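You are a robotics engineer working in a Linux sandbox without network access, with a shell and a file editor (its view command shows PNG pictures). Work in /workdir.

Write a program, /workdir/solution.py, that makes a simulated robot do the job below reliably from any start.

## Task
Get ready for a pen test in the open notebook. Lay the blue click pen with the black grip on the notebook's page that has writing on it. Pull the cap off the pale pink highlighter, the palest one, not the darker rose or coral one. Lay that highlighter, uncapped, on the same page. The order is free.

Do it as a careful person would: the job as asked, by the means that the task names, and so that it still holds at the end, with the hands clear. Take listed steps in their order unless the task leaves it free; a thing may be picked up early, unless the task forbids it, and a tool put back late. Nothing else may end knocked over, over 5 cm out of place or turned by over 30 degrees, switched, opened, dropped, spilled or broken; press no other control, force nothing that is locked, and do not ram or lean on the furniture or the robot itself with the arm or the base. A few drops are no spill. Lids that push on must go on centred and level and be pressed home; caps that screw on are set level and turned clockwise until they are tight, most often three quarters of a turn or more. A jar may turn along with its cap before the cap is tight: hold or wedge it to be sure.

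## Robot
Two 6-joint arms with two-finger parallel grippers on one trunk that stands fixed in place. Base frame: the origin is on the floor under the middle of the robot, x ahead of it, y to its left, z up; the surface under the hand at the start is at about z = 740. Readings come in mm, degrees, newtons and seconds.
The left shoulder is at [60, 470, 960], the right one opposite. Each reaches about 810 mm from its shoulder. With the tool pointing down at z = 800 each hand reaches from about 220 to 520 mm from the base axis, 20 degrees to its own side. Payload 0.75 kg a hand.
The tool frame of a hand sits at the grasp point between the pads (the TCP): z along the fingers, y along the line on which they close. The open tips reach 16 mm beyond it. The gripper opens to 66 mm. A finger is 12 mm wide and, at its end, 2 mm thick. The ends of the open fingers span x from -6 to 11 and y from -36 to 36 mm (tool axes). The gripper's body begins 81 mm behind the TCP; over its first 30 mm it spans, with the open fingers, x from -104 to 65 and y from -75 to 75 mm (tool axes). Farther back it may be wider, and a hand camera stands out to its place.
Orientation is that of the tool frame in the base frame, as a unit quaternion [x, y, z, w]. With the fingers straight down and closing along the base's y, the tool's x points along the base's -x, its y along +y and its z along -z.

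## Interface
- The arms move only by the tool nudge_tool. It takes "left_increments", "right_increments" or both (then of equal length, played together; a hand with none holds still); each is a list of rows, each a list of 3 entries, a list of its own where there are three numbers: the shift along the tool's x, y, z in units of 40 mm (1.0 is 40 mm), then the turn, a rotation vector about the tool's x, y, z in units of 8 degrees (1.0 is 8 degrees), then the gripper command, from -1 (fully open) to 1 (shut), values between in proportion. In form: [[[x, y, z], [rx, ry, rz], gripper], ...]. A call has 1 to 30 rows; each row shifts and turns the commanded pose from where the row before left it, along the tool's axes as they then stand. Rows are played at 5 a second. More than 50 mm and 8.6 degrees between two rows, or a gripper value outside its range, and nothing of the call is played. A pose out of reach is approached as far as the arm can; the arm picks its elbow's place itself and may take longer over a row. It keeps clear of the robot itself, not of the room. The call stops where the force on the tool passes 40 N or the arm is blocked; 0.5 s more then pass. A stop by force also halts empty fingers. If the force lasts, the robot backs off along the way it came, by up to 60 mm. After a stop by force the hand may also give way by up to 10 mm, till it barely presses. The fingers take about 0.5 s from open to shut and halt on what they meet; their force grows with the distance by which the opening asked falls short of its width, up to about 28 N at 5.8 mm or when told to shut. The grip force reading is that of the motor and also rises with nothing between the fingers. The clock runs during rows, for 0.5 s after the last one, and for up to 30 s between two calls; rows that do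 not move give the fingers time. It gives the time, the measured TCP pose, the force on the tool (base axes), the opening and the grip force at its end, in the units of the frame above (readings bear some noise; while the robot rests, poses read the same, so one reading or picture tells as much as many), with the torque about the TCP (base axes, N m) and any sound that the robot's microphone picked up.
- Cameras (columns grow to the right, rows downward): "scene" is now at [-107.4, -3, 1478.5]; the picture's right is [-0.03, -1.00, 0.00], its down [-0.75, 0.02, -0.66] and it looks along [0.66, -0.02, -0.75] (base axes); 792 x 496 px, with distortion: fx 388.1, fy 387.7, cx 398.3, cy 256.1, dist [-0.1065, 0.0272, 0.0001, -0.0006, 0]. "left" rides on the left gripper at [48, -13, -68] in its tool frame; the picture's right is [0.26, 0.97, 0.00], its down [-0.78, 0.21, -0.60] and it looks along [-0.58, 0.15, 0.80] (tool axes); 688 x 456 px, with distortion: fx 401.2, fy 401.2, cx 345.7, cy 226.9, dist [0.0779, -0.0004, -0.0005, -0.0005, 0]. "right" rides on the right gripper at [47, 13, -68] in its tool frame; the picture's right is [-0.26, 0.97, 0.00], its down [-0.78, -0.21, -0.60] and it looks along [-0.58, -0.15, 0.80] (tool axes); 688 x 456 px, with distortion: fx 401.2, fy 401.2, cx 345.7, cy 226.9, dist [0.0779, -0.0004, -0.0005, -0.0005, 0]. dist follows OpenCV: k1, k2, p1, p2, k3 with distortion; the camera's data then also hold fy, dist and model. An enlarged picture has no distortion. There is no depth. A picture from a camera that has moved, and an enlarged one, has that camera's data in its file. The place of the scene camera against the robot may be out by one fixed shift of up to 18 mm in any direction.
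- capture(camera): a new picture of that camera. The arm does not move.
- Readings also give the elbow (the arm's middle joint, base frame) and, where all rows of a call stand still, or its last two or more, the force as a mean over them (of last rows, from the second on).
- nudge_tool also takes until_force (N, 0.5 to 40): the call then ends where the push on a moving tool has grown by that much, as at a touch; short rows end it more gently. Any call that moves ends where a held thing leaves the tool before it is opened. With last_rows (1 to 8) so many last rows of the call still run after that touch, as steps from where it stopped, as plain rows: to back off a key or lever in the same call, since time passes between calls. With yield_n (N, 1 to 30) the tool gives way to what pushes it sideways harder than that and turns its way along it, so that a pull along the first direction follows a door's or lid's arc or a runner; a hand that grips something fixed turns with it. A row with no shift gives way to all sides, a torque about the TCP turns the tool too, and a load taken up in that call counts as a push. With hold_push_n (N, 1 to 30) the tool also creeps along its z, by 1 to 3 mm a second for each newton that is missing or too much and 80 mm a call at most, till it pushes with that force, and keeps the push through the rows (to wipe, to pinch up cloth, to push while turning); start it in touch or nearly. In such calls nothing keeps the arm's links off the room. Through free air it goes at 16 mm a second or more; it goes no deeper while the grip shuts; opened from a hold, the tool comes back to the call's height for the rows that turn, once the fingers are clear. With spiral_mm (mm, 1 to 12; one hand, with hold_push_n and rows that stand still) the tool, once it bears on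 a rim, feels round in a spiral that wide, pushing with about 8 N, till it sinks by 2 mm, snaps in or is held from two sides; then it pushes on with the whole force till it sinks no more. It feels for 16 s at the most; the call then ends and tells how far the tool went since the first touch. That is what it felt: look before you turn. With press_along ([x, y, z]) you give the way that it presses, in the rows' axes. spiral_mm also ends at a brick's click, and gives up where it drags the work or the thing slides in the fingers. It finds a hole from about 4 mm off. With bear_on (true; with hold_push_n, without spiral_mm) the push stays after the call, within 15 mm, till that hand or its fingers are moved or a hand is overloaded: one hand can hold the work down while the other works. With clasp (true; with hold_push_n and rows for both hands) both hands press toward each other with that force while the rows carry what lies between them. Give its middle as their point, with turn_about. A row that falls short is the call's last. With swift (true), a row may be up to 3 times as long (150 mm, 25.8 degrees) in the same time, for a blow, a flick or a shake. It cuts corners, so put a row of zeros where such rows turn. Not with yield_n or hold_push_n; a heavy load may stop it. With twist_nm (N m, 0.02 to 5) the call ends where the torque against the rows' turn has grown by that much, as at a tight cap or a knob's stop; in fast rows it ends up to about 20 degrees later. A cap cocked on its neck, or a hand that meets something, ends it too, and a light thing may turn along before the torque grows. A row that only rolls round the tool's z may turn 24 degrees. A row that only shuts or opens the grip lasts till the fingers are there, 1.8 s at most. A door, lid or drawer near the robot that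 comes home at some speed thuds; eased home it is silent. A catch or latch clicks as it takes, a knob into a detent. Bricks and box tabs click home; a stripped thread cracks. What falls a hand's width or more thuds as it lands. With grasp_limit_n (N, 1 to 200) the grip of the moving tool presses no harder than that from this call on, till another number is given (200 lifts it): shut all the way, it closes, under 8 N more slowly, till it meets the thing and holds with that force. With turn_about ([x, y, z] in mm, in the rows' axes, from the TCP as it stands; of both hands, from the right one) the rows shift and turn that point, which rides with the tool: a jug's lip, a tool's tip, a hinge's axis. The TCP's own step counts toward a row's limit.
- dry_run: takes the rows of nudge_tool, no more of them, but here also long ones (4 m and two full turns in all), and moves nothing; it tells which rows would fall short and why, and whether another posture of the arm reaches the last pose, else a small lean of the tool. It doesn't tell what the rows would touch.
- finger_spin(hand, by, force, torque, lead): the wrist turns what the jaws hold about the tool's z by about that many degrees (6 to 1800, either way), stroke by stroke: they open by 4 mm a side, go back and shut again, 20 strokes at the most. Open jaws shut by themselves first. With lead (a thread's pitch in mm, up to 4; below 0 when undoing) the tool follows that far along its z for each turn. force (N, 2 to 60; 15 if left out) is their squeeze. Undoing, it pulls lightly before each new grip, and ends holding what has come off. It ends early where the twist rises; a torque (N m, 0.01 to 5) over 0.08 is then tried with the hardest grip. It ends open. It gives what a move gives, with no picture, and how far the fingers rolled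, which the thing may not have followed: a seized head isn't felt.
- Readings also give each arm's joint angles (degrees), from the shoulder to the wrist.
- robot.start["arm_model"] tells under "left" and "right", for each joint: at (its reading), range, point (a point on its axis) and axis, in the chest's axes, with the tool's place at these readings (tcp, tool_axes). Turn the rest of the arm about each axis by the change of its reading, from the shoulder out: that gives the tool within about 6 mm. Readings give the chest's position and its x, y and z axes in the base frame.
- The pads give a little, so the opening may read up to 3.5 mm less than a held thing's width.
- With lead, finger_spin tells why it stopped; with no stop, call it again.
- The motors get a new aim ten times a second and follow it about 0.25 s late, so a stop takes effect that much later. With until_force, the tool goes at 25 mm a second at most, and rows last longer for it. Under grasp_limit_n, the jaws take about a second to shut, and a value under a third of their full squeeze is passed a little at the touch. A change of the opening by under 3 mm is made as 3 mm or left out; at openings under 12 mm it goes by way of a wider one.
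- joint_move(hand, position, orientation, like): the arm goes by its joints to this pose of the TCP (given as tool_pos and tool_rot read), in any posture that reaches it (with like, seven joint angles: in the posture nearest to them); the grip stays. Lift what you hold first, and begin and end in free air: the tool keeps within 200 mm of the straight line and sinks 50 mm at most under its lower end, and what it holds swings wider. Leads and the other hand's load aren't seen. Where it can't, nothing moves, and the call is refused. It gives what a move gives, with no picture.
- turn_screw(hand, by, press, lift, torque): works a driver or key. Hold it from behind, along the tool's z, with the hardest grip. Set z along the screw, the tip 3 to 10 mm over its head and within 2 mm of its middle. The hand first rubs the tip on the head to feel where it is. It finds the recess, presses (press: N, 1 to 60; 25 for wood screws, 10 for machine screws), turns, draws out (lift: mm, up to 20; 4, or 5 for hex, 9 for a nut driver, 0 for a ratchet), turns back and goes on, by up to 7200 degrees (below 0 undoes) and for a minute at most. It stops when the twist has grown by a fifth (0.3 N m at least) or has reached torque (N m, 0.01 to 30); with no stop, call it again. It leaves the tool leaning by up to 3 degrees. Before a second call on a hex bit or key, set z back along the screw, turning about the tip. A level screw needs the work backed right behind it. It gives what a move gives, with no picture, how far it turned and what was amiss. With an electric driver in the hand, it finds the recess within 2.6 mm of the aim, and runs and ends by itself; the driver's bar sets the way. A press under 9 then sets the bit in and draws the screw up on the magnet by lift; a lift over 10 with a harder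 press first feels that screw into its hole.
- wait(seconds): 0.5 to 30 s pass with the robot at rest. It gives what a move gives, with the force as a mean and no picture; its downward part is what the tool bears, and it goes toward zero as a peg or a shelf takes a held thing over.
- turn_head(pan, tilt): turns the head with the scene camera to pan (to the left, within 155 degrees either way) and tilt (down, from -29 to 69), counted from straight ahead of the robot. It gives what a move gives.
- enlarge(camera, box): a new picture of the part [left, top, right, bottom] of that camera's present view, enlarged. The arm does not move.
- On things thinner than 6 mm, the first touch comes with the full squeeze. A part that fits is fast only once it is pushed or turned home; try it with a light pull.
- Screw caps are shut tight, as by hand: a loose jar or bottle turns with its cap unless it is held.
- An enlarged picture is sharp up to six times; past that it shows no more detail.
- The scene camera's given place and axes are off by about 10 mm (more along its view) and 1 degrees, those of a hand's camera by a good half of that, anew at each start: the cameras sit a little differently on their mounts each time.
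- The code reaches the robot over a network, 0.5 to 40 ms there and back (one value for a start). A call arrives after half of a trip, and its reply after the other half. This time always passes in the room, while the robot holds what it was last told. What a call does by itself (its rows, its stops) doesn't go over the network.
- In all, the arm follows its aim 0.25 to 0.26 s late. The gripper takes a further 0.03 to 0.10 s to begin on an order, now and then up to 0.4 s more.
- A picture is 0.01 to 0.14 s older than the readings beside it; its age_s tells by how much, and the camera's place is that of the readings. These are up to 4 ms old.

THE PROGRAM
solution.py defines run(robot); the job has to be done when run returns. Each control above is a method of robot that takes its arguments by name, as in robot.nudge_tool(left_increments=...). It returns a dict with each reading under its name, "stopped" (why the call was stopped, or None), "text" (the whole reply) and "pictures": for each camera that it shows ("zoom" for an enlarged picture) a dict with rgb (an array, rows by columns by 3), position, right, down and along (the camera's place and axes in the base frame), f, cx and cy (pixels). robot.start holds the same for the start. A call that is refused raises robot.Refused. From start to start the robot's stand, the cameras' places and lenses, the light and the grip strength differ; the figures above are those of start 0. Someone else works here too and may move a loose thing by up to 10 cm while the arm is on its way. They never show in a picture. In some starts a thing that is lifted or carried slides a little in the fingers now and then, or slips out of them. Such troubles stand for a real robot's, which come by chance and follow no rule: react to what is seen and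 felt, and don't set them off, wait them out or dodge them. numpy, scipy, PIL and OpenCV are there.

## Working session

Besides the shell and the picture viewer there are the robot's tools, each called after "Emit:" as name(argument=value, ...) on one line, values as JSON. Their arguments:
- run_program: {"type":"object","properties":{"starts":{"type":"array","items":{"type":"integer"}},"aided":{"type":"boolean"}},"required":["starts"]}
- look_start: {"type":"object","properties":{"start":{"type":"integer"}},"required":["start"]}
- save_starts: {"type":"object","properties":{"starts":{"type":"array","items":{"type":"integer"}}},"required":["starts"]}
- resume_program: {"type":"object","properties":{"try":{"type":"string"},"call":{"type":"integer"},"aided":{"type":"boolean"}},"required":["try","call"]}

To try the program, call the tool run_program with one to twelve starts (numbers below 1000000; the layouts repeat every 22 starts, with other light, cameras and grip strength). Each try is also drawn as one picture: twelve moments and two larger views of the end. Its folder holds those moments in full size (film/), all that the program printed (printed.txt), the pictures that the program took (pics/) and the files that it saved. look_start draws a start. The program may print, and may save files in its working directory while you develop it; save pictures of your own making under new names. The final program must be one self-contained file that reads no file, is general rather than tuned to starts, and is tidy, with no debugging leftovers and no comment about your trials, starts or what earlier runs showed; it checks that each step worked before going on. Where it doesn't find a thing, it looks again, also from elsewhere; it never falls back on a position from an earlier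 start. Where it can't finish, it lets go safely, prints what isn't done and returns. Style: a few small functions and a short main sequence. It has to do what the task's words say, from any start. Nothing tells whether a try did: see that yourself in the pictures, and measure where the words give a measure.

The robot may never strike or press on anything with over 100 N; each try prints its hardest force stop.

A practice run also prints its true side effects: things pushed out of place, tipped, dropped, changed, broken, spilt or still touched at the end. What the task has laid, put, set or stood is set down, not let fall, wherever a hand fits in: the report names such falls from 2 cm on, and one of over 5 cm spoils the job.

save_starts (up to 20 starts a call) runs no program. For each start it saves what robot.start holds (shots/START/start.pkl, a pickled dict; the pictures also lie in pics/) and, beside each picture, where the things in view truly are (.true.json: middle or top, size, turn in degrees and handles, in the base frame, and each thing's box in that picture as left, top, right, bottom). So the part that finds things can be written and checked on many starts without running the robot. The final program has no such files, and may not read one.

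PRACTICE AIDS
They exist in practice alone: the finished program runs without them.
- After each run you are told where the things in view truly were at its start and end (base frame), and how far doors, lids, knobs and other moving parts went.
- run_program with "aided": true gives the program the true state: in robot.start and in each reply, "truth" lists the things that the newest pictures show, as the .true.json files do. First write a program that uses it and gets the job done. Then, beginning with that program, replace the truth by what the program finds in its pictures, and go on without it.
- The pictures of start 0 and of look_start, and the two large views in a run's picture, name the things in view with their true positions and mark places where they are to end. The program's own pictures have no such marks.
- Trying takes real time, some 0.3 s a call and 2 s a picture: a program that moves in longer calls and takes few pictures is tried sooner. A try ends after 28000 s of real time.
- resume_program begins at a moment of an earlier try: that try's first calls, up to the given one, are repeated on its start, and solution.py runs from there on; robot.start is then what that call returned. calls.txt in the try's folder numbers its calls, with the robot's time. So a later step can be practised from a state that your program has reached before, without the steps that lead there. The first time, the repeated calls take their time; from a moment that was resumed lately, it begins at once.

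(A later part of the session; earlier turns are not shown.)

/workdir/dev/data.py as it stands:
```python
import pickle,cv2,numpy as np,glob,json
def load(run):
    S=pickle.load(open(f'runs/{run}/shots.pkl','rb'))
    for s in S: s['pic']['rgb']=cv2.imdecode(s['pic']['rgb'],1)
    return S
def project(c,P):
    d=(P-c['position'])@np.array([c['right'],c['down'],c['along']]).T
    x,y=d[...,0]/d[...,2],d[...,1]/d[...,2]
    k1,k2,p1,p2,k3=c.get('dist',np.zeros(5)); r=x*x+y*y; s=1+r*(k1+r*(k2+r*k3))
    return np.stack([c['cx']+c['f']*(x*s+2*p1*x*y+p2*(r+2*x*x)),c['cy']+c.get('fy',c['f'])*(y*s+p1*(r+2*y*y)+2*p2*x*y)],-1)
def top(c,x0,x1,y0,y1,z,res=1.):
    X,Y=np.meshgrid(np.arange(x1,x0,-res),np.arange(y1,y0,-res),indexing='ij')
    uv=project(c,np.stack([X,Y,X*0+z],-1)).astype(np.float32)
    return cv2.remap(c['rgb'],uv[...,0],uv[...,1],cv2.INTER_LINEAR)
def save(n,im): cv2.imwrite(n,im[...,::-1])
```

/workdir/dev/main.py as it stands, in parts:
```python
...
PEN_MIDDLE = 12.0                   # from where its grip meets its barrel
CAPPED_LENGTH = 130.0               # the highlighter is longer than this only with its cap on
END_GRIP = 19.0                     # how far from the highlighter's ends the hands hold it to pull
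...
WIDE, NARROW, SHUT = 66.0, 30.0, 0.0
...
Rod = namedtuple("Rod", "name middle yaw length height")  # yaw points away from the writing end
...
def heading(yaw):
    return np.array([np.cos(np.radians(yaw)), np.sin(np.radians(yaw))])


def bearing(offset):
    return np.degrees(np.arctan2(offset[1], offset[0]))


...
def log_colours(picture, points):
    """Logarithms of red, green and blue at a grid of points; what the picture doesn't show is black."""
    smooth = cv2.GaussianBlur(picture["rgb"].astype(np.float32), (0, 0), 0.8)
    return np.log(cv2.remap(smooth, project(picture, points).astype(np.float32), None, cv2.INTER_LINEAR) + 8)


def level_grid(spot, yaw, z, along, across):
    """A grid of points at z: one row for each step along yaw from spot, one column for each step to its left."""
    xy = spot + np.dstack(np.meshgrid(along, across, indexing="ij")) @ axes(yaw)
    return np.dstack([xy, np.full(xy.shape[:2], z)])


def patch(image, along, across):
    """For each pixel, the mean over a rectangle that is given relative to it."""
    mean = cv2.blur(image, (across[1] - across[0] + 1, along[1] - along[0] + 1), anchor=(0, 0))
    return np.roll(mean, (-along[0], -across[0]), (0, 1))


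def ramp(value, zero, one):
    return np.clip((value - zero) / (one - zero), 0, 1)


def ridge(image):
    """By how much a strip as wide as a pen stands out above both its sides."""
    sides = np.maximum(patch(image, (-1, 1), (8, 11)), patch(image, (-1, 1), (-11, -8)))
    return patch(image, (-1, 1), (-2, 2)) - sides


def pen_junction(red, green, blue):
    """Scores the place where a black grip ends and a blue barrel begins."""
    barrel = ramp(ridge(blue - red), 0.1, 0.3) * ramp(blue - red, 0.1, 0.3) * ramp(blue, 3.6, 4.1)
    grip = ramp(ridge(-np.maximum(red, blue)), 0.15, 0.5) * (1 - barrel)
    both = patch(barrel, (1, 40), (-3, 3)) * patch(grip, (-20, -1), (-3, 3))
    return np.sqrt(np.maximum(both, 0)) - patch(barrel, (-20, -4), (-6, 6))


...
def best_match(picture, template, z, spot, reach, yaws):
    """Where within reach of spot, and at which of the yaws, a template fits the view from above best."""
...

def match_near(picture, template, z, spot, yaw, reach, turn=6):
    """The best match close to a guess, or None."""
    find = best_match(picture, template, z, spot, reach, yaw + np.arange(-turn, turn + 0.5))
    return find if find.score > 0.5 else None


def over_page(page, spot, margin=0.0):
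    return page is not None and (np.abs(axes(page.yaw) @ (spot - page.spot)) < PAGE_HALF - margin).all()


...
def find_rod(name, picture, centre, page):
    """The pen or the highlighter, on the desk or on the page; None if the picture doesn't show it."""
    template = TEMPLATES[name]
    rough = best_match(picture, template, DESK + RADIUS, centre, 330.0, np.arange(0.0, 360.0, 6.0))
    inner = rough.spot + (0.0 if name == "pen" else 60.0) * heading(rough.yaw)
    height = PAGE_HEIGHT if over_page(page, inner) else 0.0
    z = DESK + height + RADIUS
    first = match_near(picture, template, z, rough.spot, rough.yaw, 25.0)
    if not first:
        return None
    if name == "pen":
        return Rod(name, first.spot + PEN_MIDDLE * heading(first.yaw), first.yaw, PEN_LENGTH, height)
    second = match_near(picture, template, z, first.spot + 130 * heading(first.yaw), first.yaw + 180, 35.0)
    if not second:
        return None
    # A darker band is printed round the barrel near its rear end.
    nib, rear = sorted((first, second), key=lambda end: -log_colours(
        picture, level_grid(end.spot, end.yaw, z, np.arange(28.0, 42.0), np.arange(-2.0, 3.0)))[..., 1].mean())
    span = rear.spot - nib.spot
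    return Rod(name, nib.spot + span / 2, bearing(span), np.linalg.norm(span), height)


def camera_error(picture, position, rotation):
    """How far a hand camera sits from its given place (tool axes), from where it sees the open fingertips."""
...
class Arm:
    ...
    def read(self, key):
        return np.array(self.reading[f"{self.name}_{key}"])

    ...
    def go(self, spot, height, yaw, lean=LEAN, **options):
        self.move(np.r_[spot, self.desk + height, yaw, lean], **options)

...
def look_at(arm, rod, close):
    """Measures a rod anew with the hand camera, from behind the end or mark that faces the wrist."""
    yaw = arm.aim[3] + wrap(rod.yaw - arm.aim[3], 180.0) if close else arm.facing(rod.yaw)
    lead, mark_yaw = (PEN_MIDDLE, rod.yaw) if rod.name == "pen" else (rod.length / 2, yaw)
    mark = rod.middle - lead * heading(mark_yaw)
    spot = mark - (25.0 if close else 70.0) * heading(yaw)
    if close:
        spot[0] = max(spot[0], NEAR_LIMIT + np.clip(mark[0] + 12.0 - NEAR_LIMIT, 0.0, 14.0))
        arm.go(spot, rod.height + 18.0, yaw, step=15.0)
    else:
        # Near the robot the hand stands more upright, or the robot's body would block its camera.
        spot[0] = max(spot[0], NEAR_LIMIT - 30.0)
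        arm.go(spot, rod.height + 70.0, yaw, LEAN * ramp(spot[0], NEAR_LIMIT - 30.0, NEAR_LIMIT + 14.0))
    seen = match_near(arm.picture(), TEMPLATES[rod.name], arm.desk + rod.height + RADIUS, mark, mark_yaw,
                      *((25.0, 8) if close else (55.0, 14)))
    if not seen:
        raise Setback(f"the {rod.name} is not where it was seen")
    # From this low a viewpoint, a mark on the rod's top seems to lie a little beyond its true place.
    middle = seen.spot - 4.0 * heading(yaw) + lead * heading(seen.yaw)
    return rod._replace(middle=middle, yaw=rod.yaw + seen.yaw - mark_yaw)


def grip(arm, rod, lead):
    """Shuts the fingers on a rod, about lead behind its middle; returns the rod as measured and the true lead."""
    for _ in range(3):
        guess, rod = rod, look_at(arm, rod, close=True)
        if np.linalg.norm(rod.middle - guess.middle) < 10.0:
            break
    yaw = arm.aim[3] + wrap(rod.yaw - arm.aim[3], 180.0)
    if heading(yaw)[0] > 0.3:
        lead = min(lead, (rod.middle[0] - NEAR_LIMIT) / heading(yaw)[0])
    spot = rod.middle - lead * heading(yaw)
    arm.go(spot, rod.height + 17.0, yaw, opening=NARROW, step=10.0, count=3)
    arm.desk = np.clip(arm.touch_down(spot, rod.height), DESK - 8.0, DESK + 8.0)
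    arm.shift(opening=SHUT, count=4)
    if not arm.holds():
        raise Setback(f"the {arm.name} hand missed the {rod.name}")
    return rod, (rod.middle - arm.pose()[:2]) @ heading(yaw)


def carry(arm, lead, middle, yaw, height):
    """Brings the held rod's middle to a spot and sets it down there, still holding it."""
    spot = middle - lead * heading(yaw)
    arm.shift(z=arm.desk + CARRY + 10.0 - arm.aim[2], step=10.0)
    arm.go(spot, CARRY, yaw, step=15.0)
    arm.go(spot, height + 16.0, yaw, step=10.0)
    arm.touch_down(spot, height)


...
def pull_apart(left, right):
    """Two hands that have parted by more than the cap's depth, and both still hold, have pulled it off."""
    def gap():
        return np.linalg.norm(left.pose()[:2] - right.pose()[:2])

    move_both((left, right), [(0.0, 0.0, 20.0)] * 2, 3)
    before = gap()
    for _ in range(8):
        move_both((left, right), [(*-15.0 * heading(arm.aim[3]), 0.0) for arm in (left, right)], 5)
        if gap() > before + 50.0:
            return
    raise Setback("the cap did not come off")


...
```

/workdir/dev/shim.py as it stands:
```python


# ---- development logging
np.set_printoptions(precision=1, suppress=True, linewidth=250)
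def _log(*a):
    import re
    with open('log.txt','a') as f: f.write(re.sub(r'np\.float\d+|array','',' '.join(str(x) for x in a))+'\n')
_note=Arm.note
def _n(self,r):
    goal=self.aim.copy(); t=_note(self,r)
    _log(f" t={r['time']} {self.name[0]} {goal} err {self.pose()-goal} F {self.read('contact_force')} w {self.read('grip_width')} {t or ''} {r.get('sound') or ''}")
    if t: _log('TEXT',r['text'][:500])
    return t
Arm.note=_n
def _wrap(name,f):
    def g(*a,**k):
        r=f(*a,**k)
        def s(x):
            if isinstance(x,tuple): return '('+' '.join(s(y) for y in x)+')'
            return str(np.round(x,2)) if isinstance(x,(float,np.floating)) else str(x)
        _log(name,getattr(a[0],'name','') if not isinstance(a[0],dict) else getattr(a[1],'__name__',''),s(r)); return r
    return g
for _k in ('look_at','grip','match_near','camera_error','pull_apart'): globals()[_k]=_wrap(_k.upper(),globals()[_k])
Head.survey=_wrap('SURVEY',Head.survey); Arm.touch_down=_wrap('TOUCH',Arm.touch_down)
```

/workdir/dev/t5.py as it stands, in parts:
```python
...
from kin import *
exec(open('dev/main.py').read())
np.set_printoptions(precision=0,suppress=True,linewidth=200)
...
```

View /workdir/runs/010_start2/film.png

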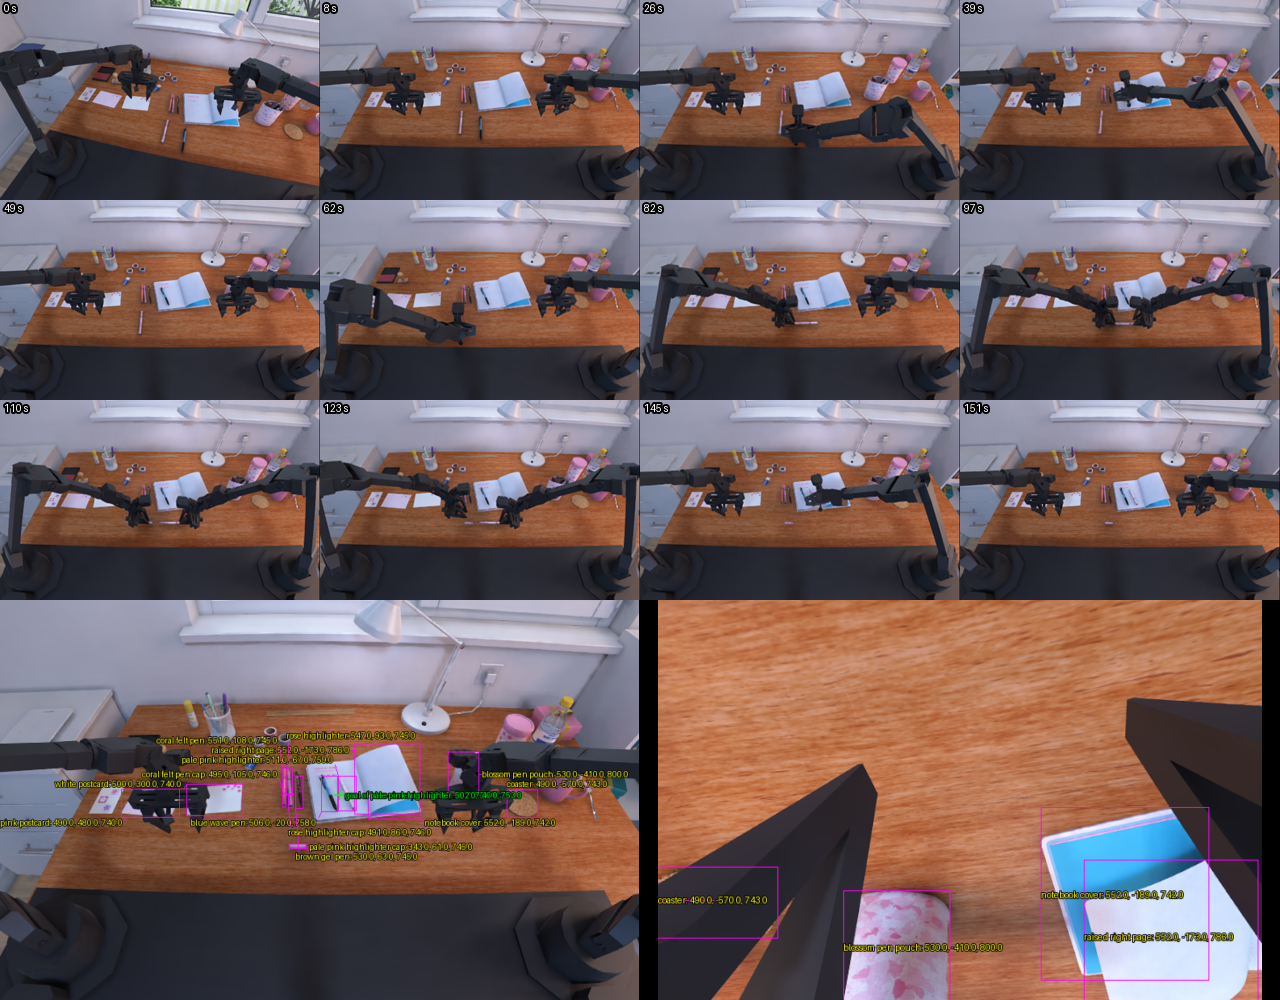

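```bash
cd /workdir; cat > dev/brief.py <<'E'
import sys,re
# condensed log: touch-down steps collapsed to height/Fz
out=[];steps=[];prev=None
for l in open(f'runs/{sys.argv[1]}/log.txt'):
    m=re.match(r' t=(\S+) (\w) \[(.*?)\] err \[(.*?)\] F \[(.*?)\] w (\S+) ?(.*)',l)
    if m:
        a,e,F=[[float(v) for v in x.split()] for x in m.groups()[2:5]]
        if prev and prev[0]==m[2] and abs(abs(a[2]-prev[1])-2.75)<.3 and not m[7].strip(): steps.append(f'{a[2]+e[2]-740:.1f}/{F[2]:.0f}')
        else:
            if steps: out.append('    steps '+' '.join(steps[-9:])); steps=[]
            if a[2]<839 or m[7].strip(): out.append(f"{m[1]} {m[2]} {a[0]:.0f},{a[1]:.0f},{a[2]-740:.0f} y{a[3]:.0f} e {e[0]:.0f},{e[1]:.0f},{e[2]:.0f} F {F[0]:.0f},{F[1]:.0f},{F[2]:.0f} w{m[6]} {m[7][:110]}")
        prev=(m[2],a[2])
    elif re.match('[A-Z_]{4,} ',l) and not l.startswith(('TEXT','MATCH_NEAR written')):
        if steps: out.append('    steps '+' '.join(steps[-9:])); steps=[]
        out.append(re.sub(r'\s+',' ',l))
print('\n'.join(out))
E
python3 dev/brief.py 010_start2
```

```text
CAMERA_ERROR [-4.4 -0.7 7.2] 
CAMERA_ERROR [-0.5 -8.2 4.2] 
MATCH_NEAR pen_junction (0.99 [294. 0.] 0.0) 
MATCH_NEAR highlighter_end (0.98 [412. 100.] 180.0) 
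MATCH_NEAR highlighter_end (0.97 [267. 101.] 360.0) 
SURVEY ((0.99 [524.3 -48. ] 9.0) (pen [306. 0.] 0.0 138.0 0.0) (highlighter [339.5 100.5] -0.4 145.0 0.0) [335. -15.]) 
16.3 r 256,0,70 y0 e -3,-8,-6 F -7,-17,1 w66.1  
MATCH_NEAR pen_junction (0.86 [302.6 8.4] -4.0) 
LOOK_AT right (pen [310.6 7.6] -4.0 138.0 0.0) 
18.6 r 300,10,18 y-4 e -1,-3,-4 F 0,-1,3 w66.1  
MATCH_NEAR pen_junction (0.57 [292.6 7.7] -3.0) 
LOOK_AT right (pen [300.6 7.4] -3.0 138.0 0.0) 
19.4 r 300,9,18 y-3 e -1,-4,-6 F 1,5,3 w66.1  
MATCH_NEAR pen_junction (0.54 [291.5 6.9] -3.0) 
LOOK_AT right (pen [299.5 6.4] -3.0 138.0 0.0) 
20.6 r 300,6,17 y-3 e -2,-6,-11 F 3,9,0 w30.4  
21.3 r 301,12,17 y-3 e -3,-6,-7 F -4,-17,5 w30.4  
    steps 7.3/6 5.0/6 2.1/7 2.0/9 1.9/12 1.8/9 1.8/6 1.8/4
TOUCH right 741.88 
29.0 r 302,13,14 y-3 e -4,-7,-12 F -3,-9,2 w9.1  
GRIP right ((pen [299.5 6.4] -3.0 138.0 0.0) 1.17) 
30.6 r 302,13,56 y-3 e -5,-12,-30 F 1,1,-10 w9.1  
33.9 r 494,-26,46 y15 e -5,-5,-9 F -12,-14,5 w9.1  
34.8 r 494,-26,31 y15 e -6,-5,-9 F -11,-12,6 w9.1  
35.5 r 500,-21,31 y15 e -6,-4,-9 F -13,-16,4 w9.1  
    steps 21.0/7 18.0/6 17.8/7 17.7/11 17.8/5 17.8/3
TOUCH right 744.65 
42.5 r 500,-21,27 y15 e -3,-5,-8 F -3,-4,4 w29.7  
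MATCH_NEAR pen_junction (0.98 [485.8 -20.5] 18.0) 
MATCH_NEAR highlighter_end (0.98 [405. 107.] 180.0) 
MATCH_NEAR highlighter_end (0.97 [261. 107.] 360.0) 
SURVEY ((0.97 [517.6 -40.7] 9.0) (pen [497.2 -16.8] 18.0 138.0 13.0) (highlighter [333. 107.] -0.0 144.0 0.0) [335. -15.]) 
57.4 l 256,107,70 y0 e -1,8,-5 F -7,15,2 w66.1  
MATCH_NEAR highlighter_end (0.98 [284. 88.] 0.0) 
LOOK_AT left (highlighter [352. 88.] -0.0 144.0 0.0) 
59.6 l 292,88,18 y0 e 1,-1,-0 F 2,-4,4 w66.1  
MATCH_NEAR highlighter_end (0.97 [270.6 82.6] -4.0) 
LOOK_AT left (highlighter [338.4 77.6] -4.0 144.0 0.0) 
60.5 l 286,84,18 y-4 e 2,3,-5 F 2,-8,1 w66.1  
MATCH_NEAR highlighter_end (0.98 [270.6 82.4] -4.0) 
LOOK_AT left (highlighter [338.4 77.6] -4.0 144.0 0.0) 
61.7 l 286,81,17 y-4 e 1,5,-5 F -3,14,5 w30.4  
62.4 l 285,76,17 y-4 e 0,6,-5 F -3,14,6 w30.4  
    steps 9.9/5 7.3/7 5.4/6 2.6/7 -0.5/7 -2.2/7 -2.3/12 -2.3/8 -2.2/2
TOUCH left 737.7 
70.7 l 286,75,6 y-4 e 0,4,-8 F 2,-3,0 w10.5  
GRIP left ((highlighter [338.4 77.6] -4.0 144.0 0.0) 52.13) 
72.2 l 286,75,52 y-4 e -1,6,-17 F 3,-10,-9 w10.5  
77.0 l 335,37,42 y-90 e -3,5,-6 F -10,10,5 w10.5  
78.1 l 335,37,14 y-90 e -4,6,-6 F -8,10,7 w10.5  
78.9 l 339,31,14 y-90 e -3,8,-7 F -9,11,6 w10.5  
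79.6 l 338,30,14 y-90 e -4,7,-7 F -8,10,5 w10.5  
    steps 2.5/6 0.6/8 -1.8/7 -4.8/8 -6.7/8 -7.0/10 -7.7/13 -7.7/6 -7.6/1
TOUCH left 732.26 
91.7 r 335,-157,72 y90 e -3,-3,-4 F -11,-6,5 w66.1  
MATCH_NEAR highlighter_end (0.94 [350.4 -83.3] 85.0) 
LOOK_AT right (highlighter [356.7 -15.6] -95.0 144.0 0.0) 
93.4 r 348,-112,20 y85 e -2,-4,-3 F -8,-8,6 w66.1  
MATCH_NEAR highlighter_end (0.97 [346.8 -82. ] 85.0) 
LOOK_AT right (highlighter [352.8 -14.3] -95.0 144.0 0.0) 
95.1 r 348,-67,19 y85 e -2,-4,-4 F -8,-10,7 w30.1  
95.8 r 350,-63,19 y85 e -2,-5,-4 F -8,-10,6 w30.1  
    steps 13.0/8 10.1/6 7.7/7 5.4/7 3.5/8 3.4/13 3.5/9 3.5/5 4.0/1
TOUCH right 743.38 
104.4 r 350,-63,13 y85 e -3,-2,-9 F 1,2,1 w9.1  
GRIP right ((highlighter [352.8 -14.3] -95.0 144.0 0.0) 51.21) 
105.5 l 339,30,20 y-90 e -4,4,-17 F 6,-11,-10 w10.1  
105.5 r 350,-63,33 y85 e -6,-1,-19 F 7,12,-11 w9.1  
107.0 l 339,45,20 y-90 e -4,6,-19 F 10,-12,-9 w10.1  
107.0 r 348,-78,33 y85 e -4,-5,-22 F 9,12,-11 w9.1  
108.6 l 339,60,20 y-90 e -4,6,-20 F 9,-10,-10 w10.1  
108.6 r 347,-93,33 y85 e -4,-4,-20 F 9,10,-10 w9.1  
PULL_APART left None 
109.3 l 339,60,17 y-90 e -4,6,-17 F 8,-11,-8 w10.1  
    steps 0.1/6 -3.4/6 -4.9/6 -7.2/6 -7.9/10 -8.2/13 -8.2/9 -8.2/5 -8.1/0
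TOUCH left 731.78 
121.6 l 339,60,-1 y-90 e -2,3,-6 F 4,-4,1 w30.4  
123.5 l 339,60,98 y-90 e -5,8,-22 F -4,3,-9 w30.4  
130.4 r 347,-93,57 y85 e -3,-5,-20 F 9,10,-11 w9.1  
134.2 r 465,-80,47 y15 e -1,-6,-6 F -9,-13,5 w9.1  
135.1 r 465,-80,32 y15 e -2,-6,-6 F -6,-8,6 w9.1  
135.8 r 467,-74,32 y15 e -2,-6,-7 F -9,-13,5 w9.1  
    steps 23.4/7 18.5/7 16.8/7 16.8/9 16.6/11 16.7/12 16.6/8 16.7/5 16.8/-0
TOUCH right 743.67 
145.3 r 467,-74,24 y15 e 2,-5,-6 F -1,-5,4 w29.4  
MATCH_NEAR pen_junction (0.97 [484.9 -17.6] 18.0) 
MATCH_NEAR highlighter_end (0.86 [554.9 -45.3] 198.0) 
MATCH_NEAR highlighter_end (0.86 [439.6 -81.9] 377.0) 
SURVEY ((0.98 [516.3 -37.8] 8.0) (pen [496.3 -13.9] 18.0 138.0 13.0) (highlighter [497.2 -63.6] -162.4 120.99 13.0) [335. -50.]) 
```

```bash
cd /workdir; python3 - <<'E'
s=open('dev/main.py').read()
def rep(a,b,new):
    global s
    i=s.index(a); j=s.index(b,i); s=s[:i]+new+s[j:]
def sub(a,b):
    global s
    assert s.count(a)==1,(a,s.count(a)); s=s.replace(a,b)
sub('''    both = patch(barrel, (1, 40), (-3, 3)) * patch(grip, (-20, -1), (-3, 3))
    return np.sqrt(np.maximum(both, 0)) - patch(barrel, (-20, -4), (-6, 6))''','''    both = patch(barrel, (1, 40), (-3, 3)) * (0.65 + 0.35 * patch(grip, (-42, -1), (-2, 2)))
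    return both - patch(barrel, (-20, -2), (-5, 5))''')
rep("def match_near","def over_page",'''def match_near(picture, template, z, spot, yaw, reach, turn=6, least=0.6):
    """The best match close to a guess, or None if it scores under least."""
    find = best_match(picture, template, z, spot, reach, yaw + np.arange(-turn, turn + 0.5))
    return find if find.score > least else None


''')
sub("rough.spot, rough.yaw, 25.0)","rough.spot, rough.yaw, 25.0, least=0.7 if name == \"pen\" else 0.6)")
sub("*((25.0, 8) if close else (55.0, 14)))","*((28.0, 8) if close else (60.0, 14)), least=0.4)")
sub("arm.go(spot, rod.height + 18.0, yaw, step=15.0)","arm.go(spot, rod.height + 21.0, yaw, step=15.0)")
sub("arm.go(spot, rod.height + 17.0, yaw, opening=NARROW","arm.go(spot, rod.height + 21.0, yaw, opening=NARROW")
sub("arm.go(spot, height + 16.0, yaw, step=10.0)","arm.go(spot, height + 23.0, yaw, step=10.0)")
sub("before + 50.0","before + 65.0")
sub("CAPPED_LENGTH = 130.0 ","CAPPED_LENGTH = 134.0 ")
sub("    return Rod(name, nib.spot + span / 2, bearing(span), np.linalg.norm(span), height)","    unseen = 7.0 if height else 0.0  # the grey end plugs don't stand out against paper\n    return Rod(name, nib.spot + span / 2, bearing(span), np.linalg.norm(span) + unseen, height)")
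open('dev/main.py','w').write(s)
E
cat > dev/t6.py <<'E'
import sys,glob; sys.path.insert(0,'dev')
from data import load; from pp import pic
exec(open('dev/main.py').read())
np.set_printoptions(precision=1,suppress=True,linewidth=200)
def fr(r,h): return np.array(r[h+'_tool_pos']),Rotation.from_quat(r[h+'_tool_rot']).as_matrix()
c=np.array([455.,0])
for s in (0,1,6,17,20):
    o=[]
    for x in load(f'007_start{s}'):
        h=x['arm']; T=x['truth']
        if x['tag']=='cal' and h=='right': E=camera_error(x['pic'],*fr(x['reading'],h))
        if x['tag'] in('pen65','pen32'):
            p,R=fr(x['reading'],h); P=dict(x['pic']); P['position']=P['position']+R@E; m=np.array(T['blue wave pen']['centre'][:2])-[9,0]
            f=match_near(P,pen_junction,745,m,0,40,12,0); o.append(f"{f.score:.2f} {f.spot-m}")
        if x['tag'] in('survey0','survey2'):
            f=best_match(x['pic'],pen_junction,745,c,330,np.arange(0,360,6.)); g=match_near(x['pic'],pen_junction,745,f.spot+55*heading(f.yaw),f.yaw+180,15,6,0)
            o.append(f"S {f.score:.2f} y{f.yaw} rev {g.score:.2f}")
    print(s,' | '.join(o))
for n in sorted(glob.glob('runs/010_start2/pics/*right.png'))[2:5]:
    P=pic('010_start2',n.split('/')[-1][:-4]); f=match_near(P,pen_junction,745,np.array([295.,8]),-3,28,8,0); print(f)
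E
python3 dev/t6.py; cat dev/main.py dev/shim.py > solution.py
```

```text
0 S 0.99 y0.0 rev 0.74 | 0.54 [ 6.  -1.2] | 0.48 [-0.1 -2. ] | S 0.94 y36.0 rev 0.73
1 S 0.90 y0.0 rev 0.69 | 0.69 [17.2  1.8] | 0.74 [15.3  2.7] | S 0.92 y18.0 rev 0.72
6 S 0.88 y0.0 rev 0.70 | 0.49 [-21.4  -7.9] | 0.52 [-12.4  -7.4] | S 0.93 y18.0 rev 0.70
17 S 0.88 y0.0 rev 0.70 | 0.68 [-6.2 11.9] | 0.61 [-5.3  8.8] | S 0.93 y18.0 rev 0.72
20 S 0.99 y0.0 rev 0.75 | 0.69 [ 4.8 -3.3] | 0.61 [ 5.8 -6.2] | S 0.97 y18.0 rev 0.74
Find(score=np.float32(0.8242472), spot=array([306.8,  17. ]), yaw=np.float64(-5.0))
Find(score=np.float32(0.45369625), spot=array([307.5,  15.1]), yaw=np.float64(-4.0))
Find(score=np.float32(0.4481833), spot=array([309.3,  18.5]), yaw=np.float64(-11.0))
```

```bash
cd /workdir; cat > dev/t7.py <<'E'
import sys,glob; sys.path.insert(0,'dev')
from data import load,save; from pp import pic
exec(open('dev/main.py').read())
np.set_printoptions(precision=2,suppress=True,linewidth=200)
V=[]
for s in (0,1,6,17,20):
    for x in load(f'007_start{s}'):
        if x['tag'] in('pen32',): V.append((x['pic'],np.array(x['truth']['blue wave pen']['centre'][:2])))
for n in sorted(glob.glob('runs/010_start2/pics/*right.png'))[2:4]: V.append((pic('010_start2',n.split('/')[-1][:-4]),np.array([310.,12])))
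T=[]
for P,c in V:
    v=log_colours(P,level_grid(c,0,745,np.arange(-60,100.),np.arange(-25,25.))); r,g,b=cv2.split(v)
    barrel = ramp(ridge(b-r), 0.1, 0.3) * ramp(b-r, 0.1, 0.3) * ramp(b, 3.6, 4.1); grip = ramp(ridge(-np.maximum(r,b)), 0.15, 0.5)
    T.append(np.hstack([np.exp(v)-8,np.dstack([grip*255,barrel*255,barrel*0])])[::-1,::-1])
    j=(b-r)[75:105].mean(0).argmax(); print('b-r',(b-r)[30:120:7,j],'\n  b',b[30:120:7,j])
save('pics/t7.png',cv2.resize(np.hstack(T),None,fx=2.2,fy=2.2).clip(0,255).astype('u1'))
E
python3 dev/t7.py
```

```text
b-r [0.11 0.09 0.18 0.18 0.11 0.76 0.78 0.75 0.75 0.78 0.76 0.78 0.76] 
  b [3.72 3.77 3.6  3.77 3.95 5.08 4.97 5.   4.95 4.89 4.86 4.75 4.85]
b-r [0.16 0.14 0.22 0.27 0.29 0.56 0.59 0.67 0.78 0.74 0.82 0.82 0.6 ] 
  b [3.77 3.83 4.02 4.17 4.28 5.12 5.05 4.96 4.79 4.65 4.33 4.2  3.78]
b-r [ 0.31  0.26  0.31  0.27  0.9   0.81  0.81  0.73  0.8   0.81  0.71  0.23 -0.38] 
  b [3.56 3.65 3.9  4.08 5.16 5.07 5.02 4.93 4.9  4.85 4.8  3.73 4.42]
b-r [0.07 0.04 0.08 0.84 0.94 0.75 0.69 0.73 0.7  0.73 0.7  0.62 0.03] 
  b [3.48 3.55 3.83 5.08 5.02 4.93 4.87 4.83 4.82 4.82 4.83 4.73 3.82]
b-r [0.24 0.23 0.24 0.25 0.17 0.79 0.8  0.72 0.76 0.71 0.77 0.78 0.73] 
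  b [3.51 3.47 3.5  3.71 3.92 4.89 4.84 4.87 4.78 4.74 4.67 4.6  4.63]
b-r [0.11 0.08 0.12 0.21 0.27 0.93 0.98 0.94 0.93 1.04 1.11 0.93 1.  ] 
  b [4.12 3.93 4.06 4.24 4.38 5.48 5.45 5.43 5.4  5.33 5.21 5.11 4.77]
b-r [0.24 0.26 0.3  0.25 0.27 0.58 0.6  0.56 0.61 0.51 0.67 0.65 0.47] 
  b [3.95 3.96 4.27 4.47 4.68 5.26 5.19 5.21 5.05 4.92 4.75 4.56 4.14]
```

View /workdir/pics/t7.png

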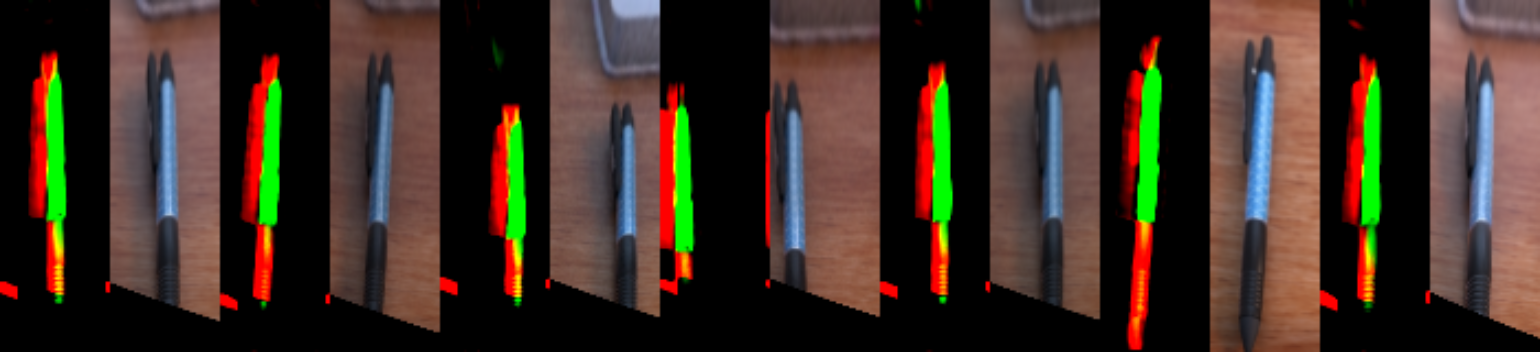

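```bash
cd /workdir; sed -i 's/ramp(blue - red, 0.1, 0.3) \* ramp(blue, 3.6, 4.1)/ramp(blue - red, 0.27, 0.45) * ramp(blue, 3.9, 4.4)/; s/(0.65 + 0.35 \* patch(grip/(0.6 + 0.4 * patch(grip/' dev/main.py; python3 dev/t6.py; cat dev/main.py dev/shim.py > solution.py
```

```text
0 S 0.99 y0.0 rev 0.71 | 0.89 [ 8.  -2.1] | 0.80 [ 9. -3.] | S 0.94 y36.0 rev 0.69
1 S 0.99 y0.0 rev 0.70 | 0.93 [20.2  1.6] | 0.94 [18.3  2.4] | S 0.92 y18.0 rev 0.69
6 S 0.99 y0.0 rev 0.71 | 0.78 [-17.3  -8.4] | 0.72 [-11.2  -8.8] | S 0.93 y18.0 rev 0.68
17 S 0.99 y0.0 rev 0.70 | 0.76 [-4.2 10.9] | 0.69 [-3.2  8.9] | S 0.93 y18.0 rev 0.69
20 S 0.98 y0.0 rev 0.70 | 0.92 [ 5.9 -4.2] | 0.84 [ 7.9 -7.1] | S 0.97 y18.0 rev 0.72
Find(score=np.float32(0.98203844), spot=array([309.5,  16.3]), yaw=np.float64(-3.0))
Find(score=np.float32(0.80156785), spot=array([309.3,  14.3]), yaw=np.float64(-3.0))
Find(score=np.float32(0.76981616), spot=array([311.3,  14.2]), yaw=np.float64(-3.0))
```

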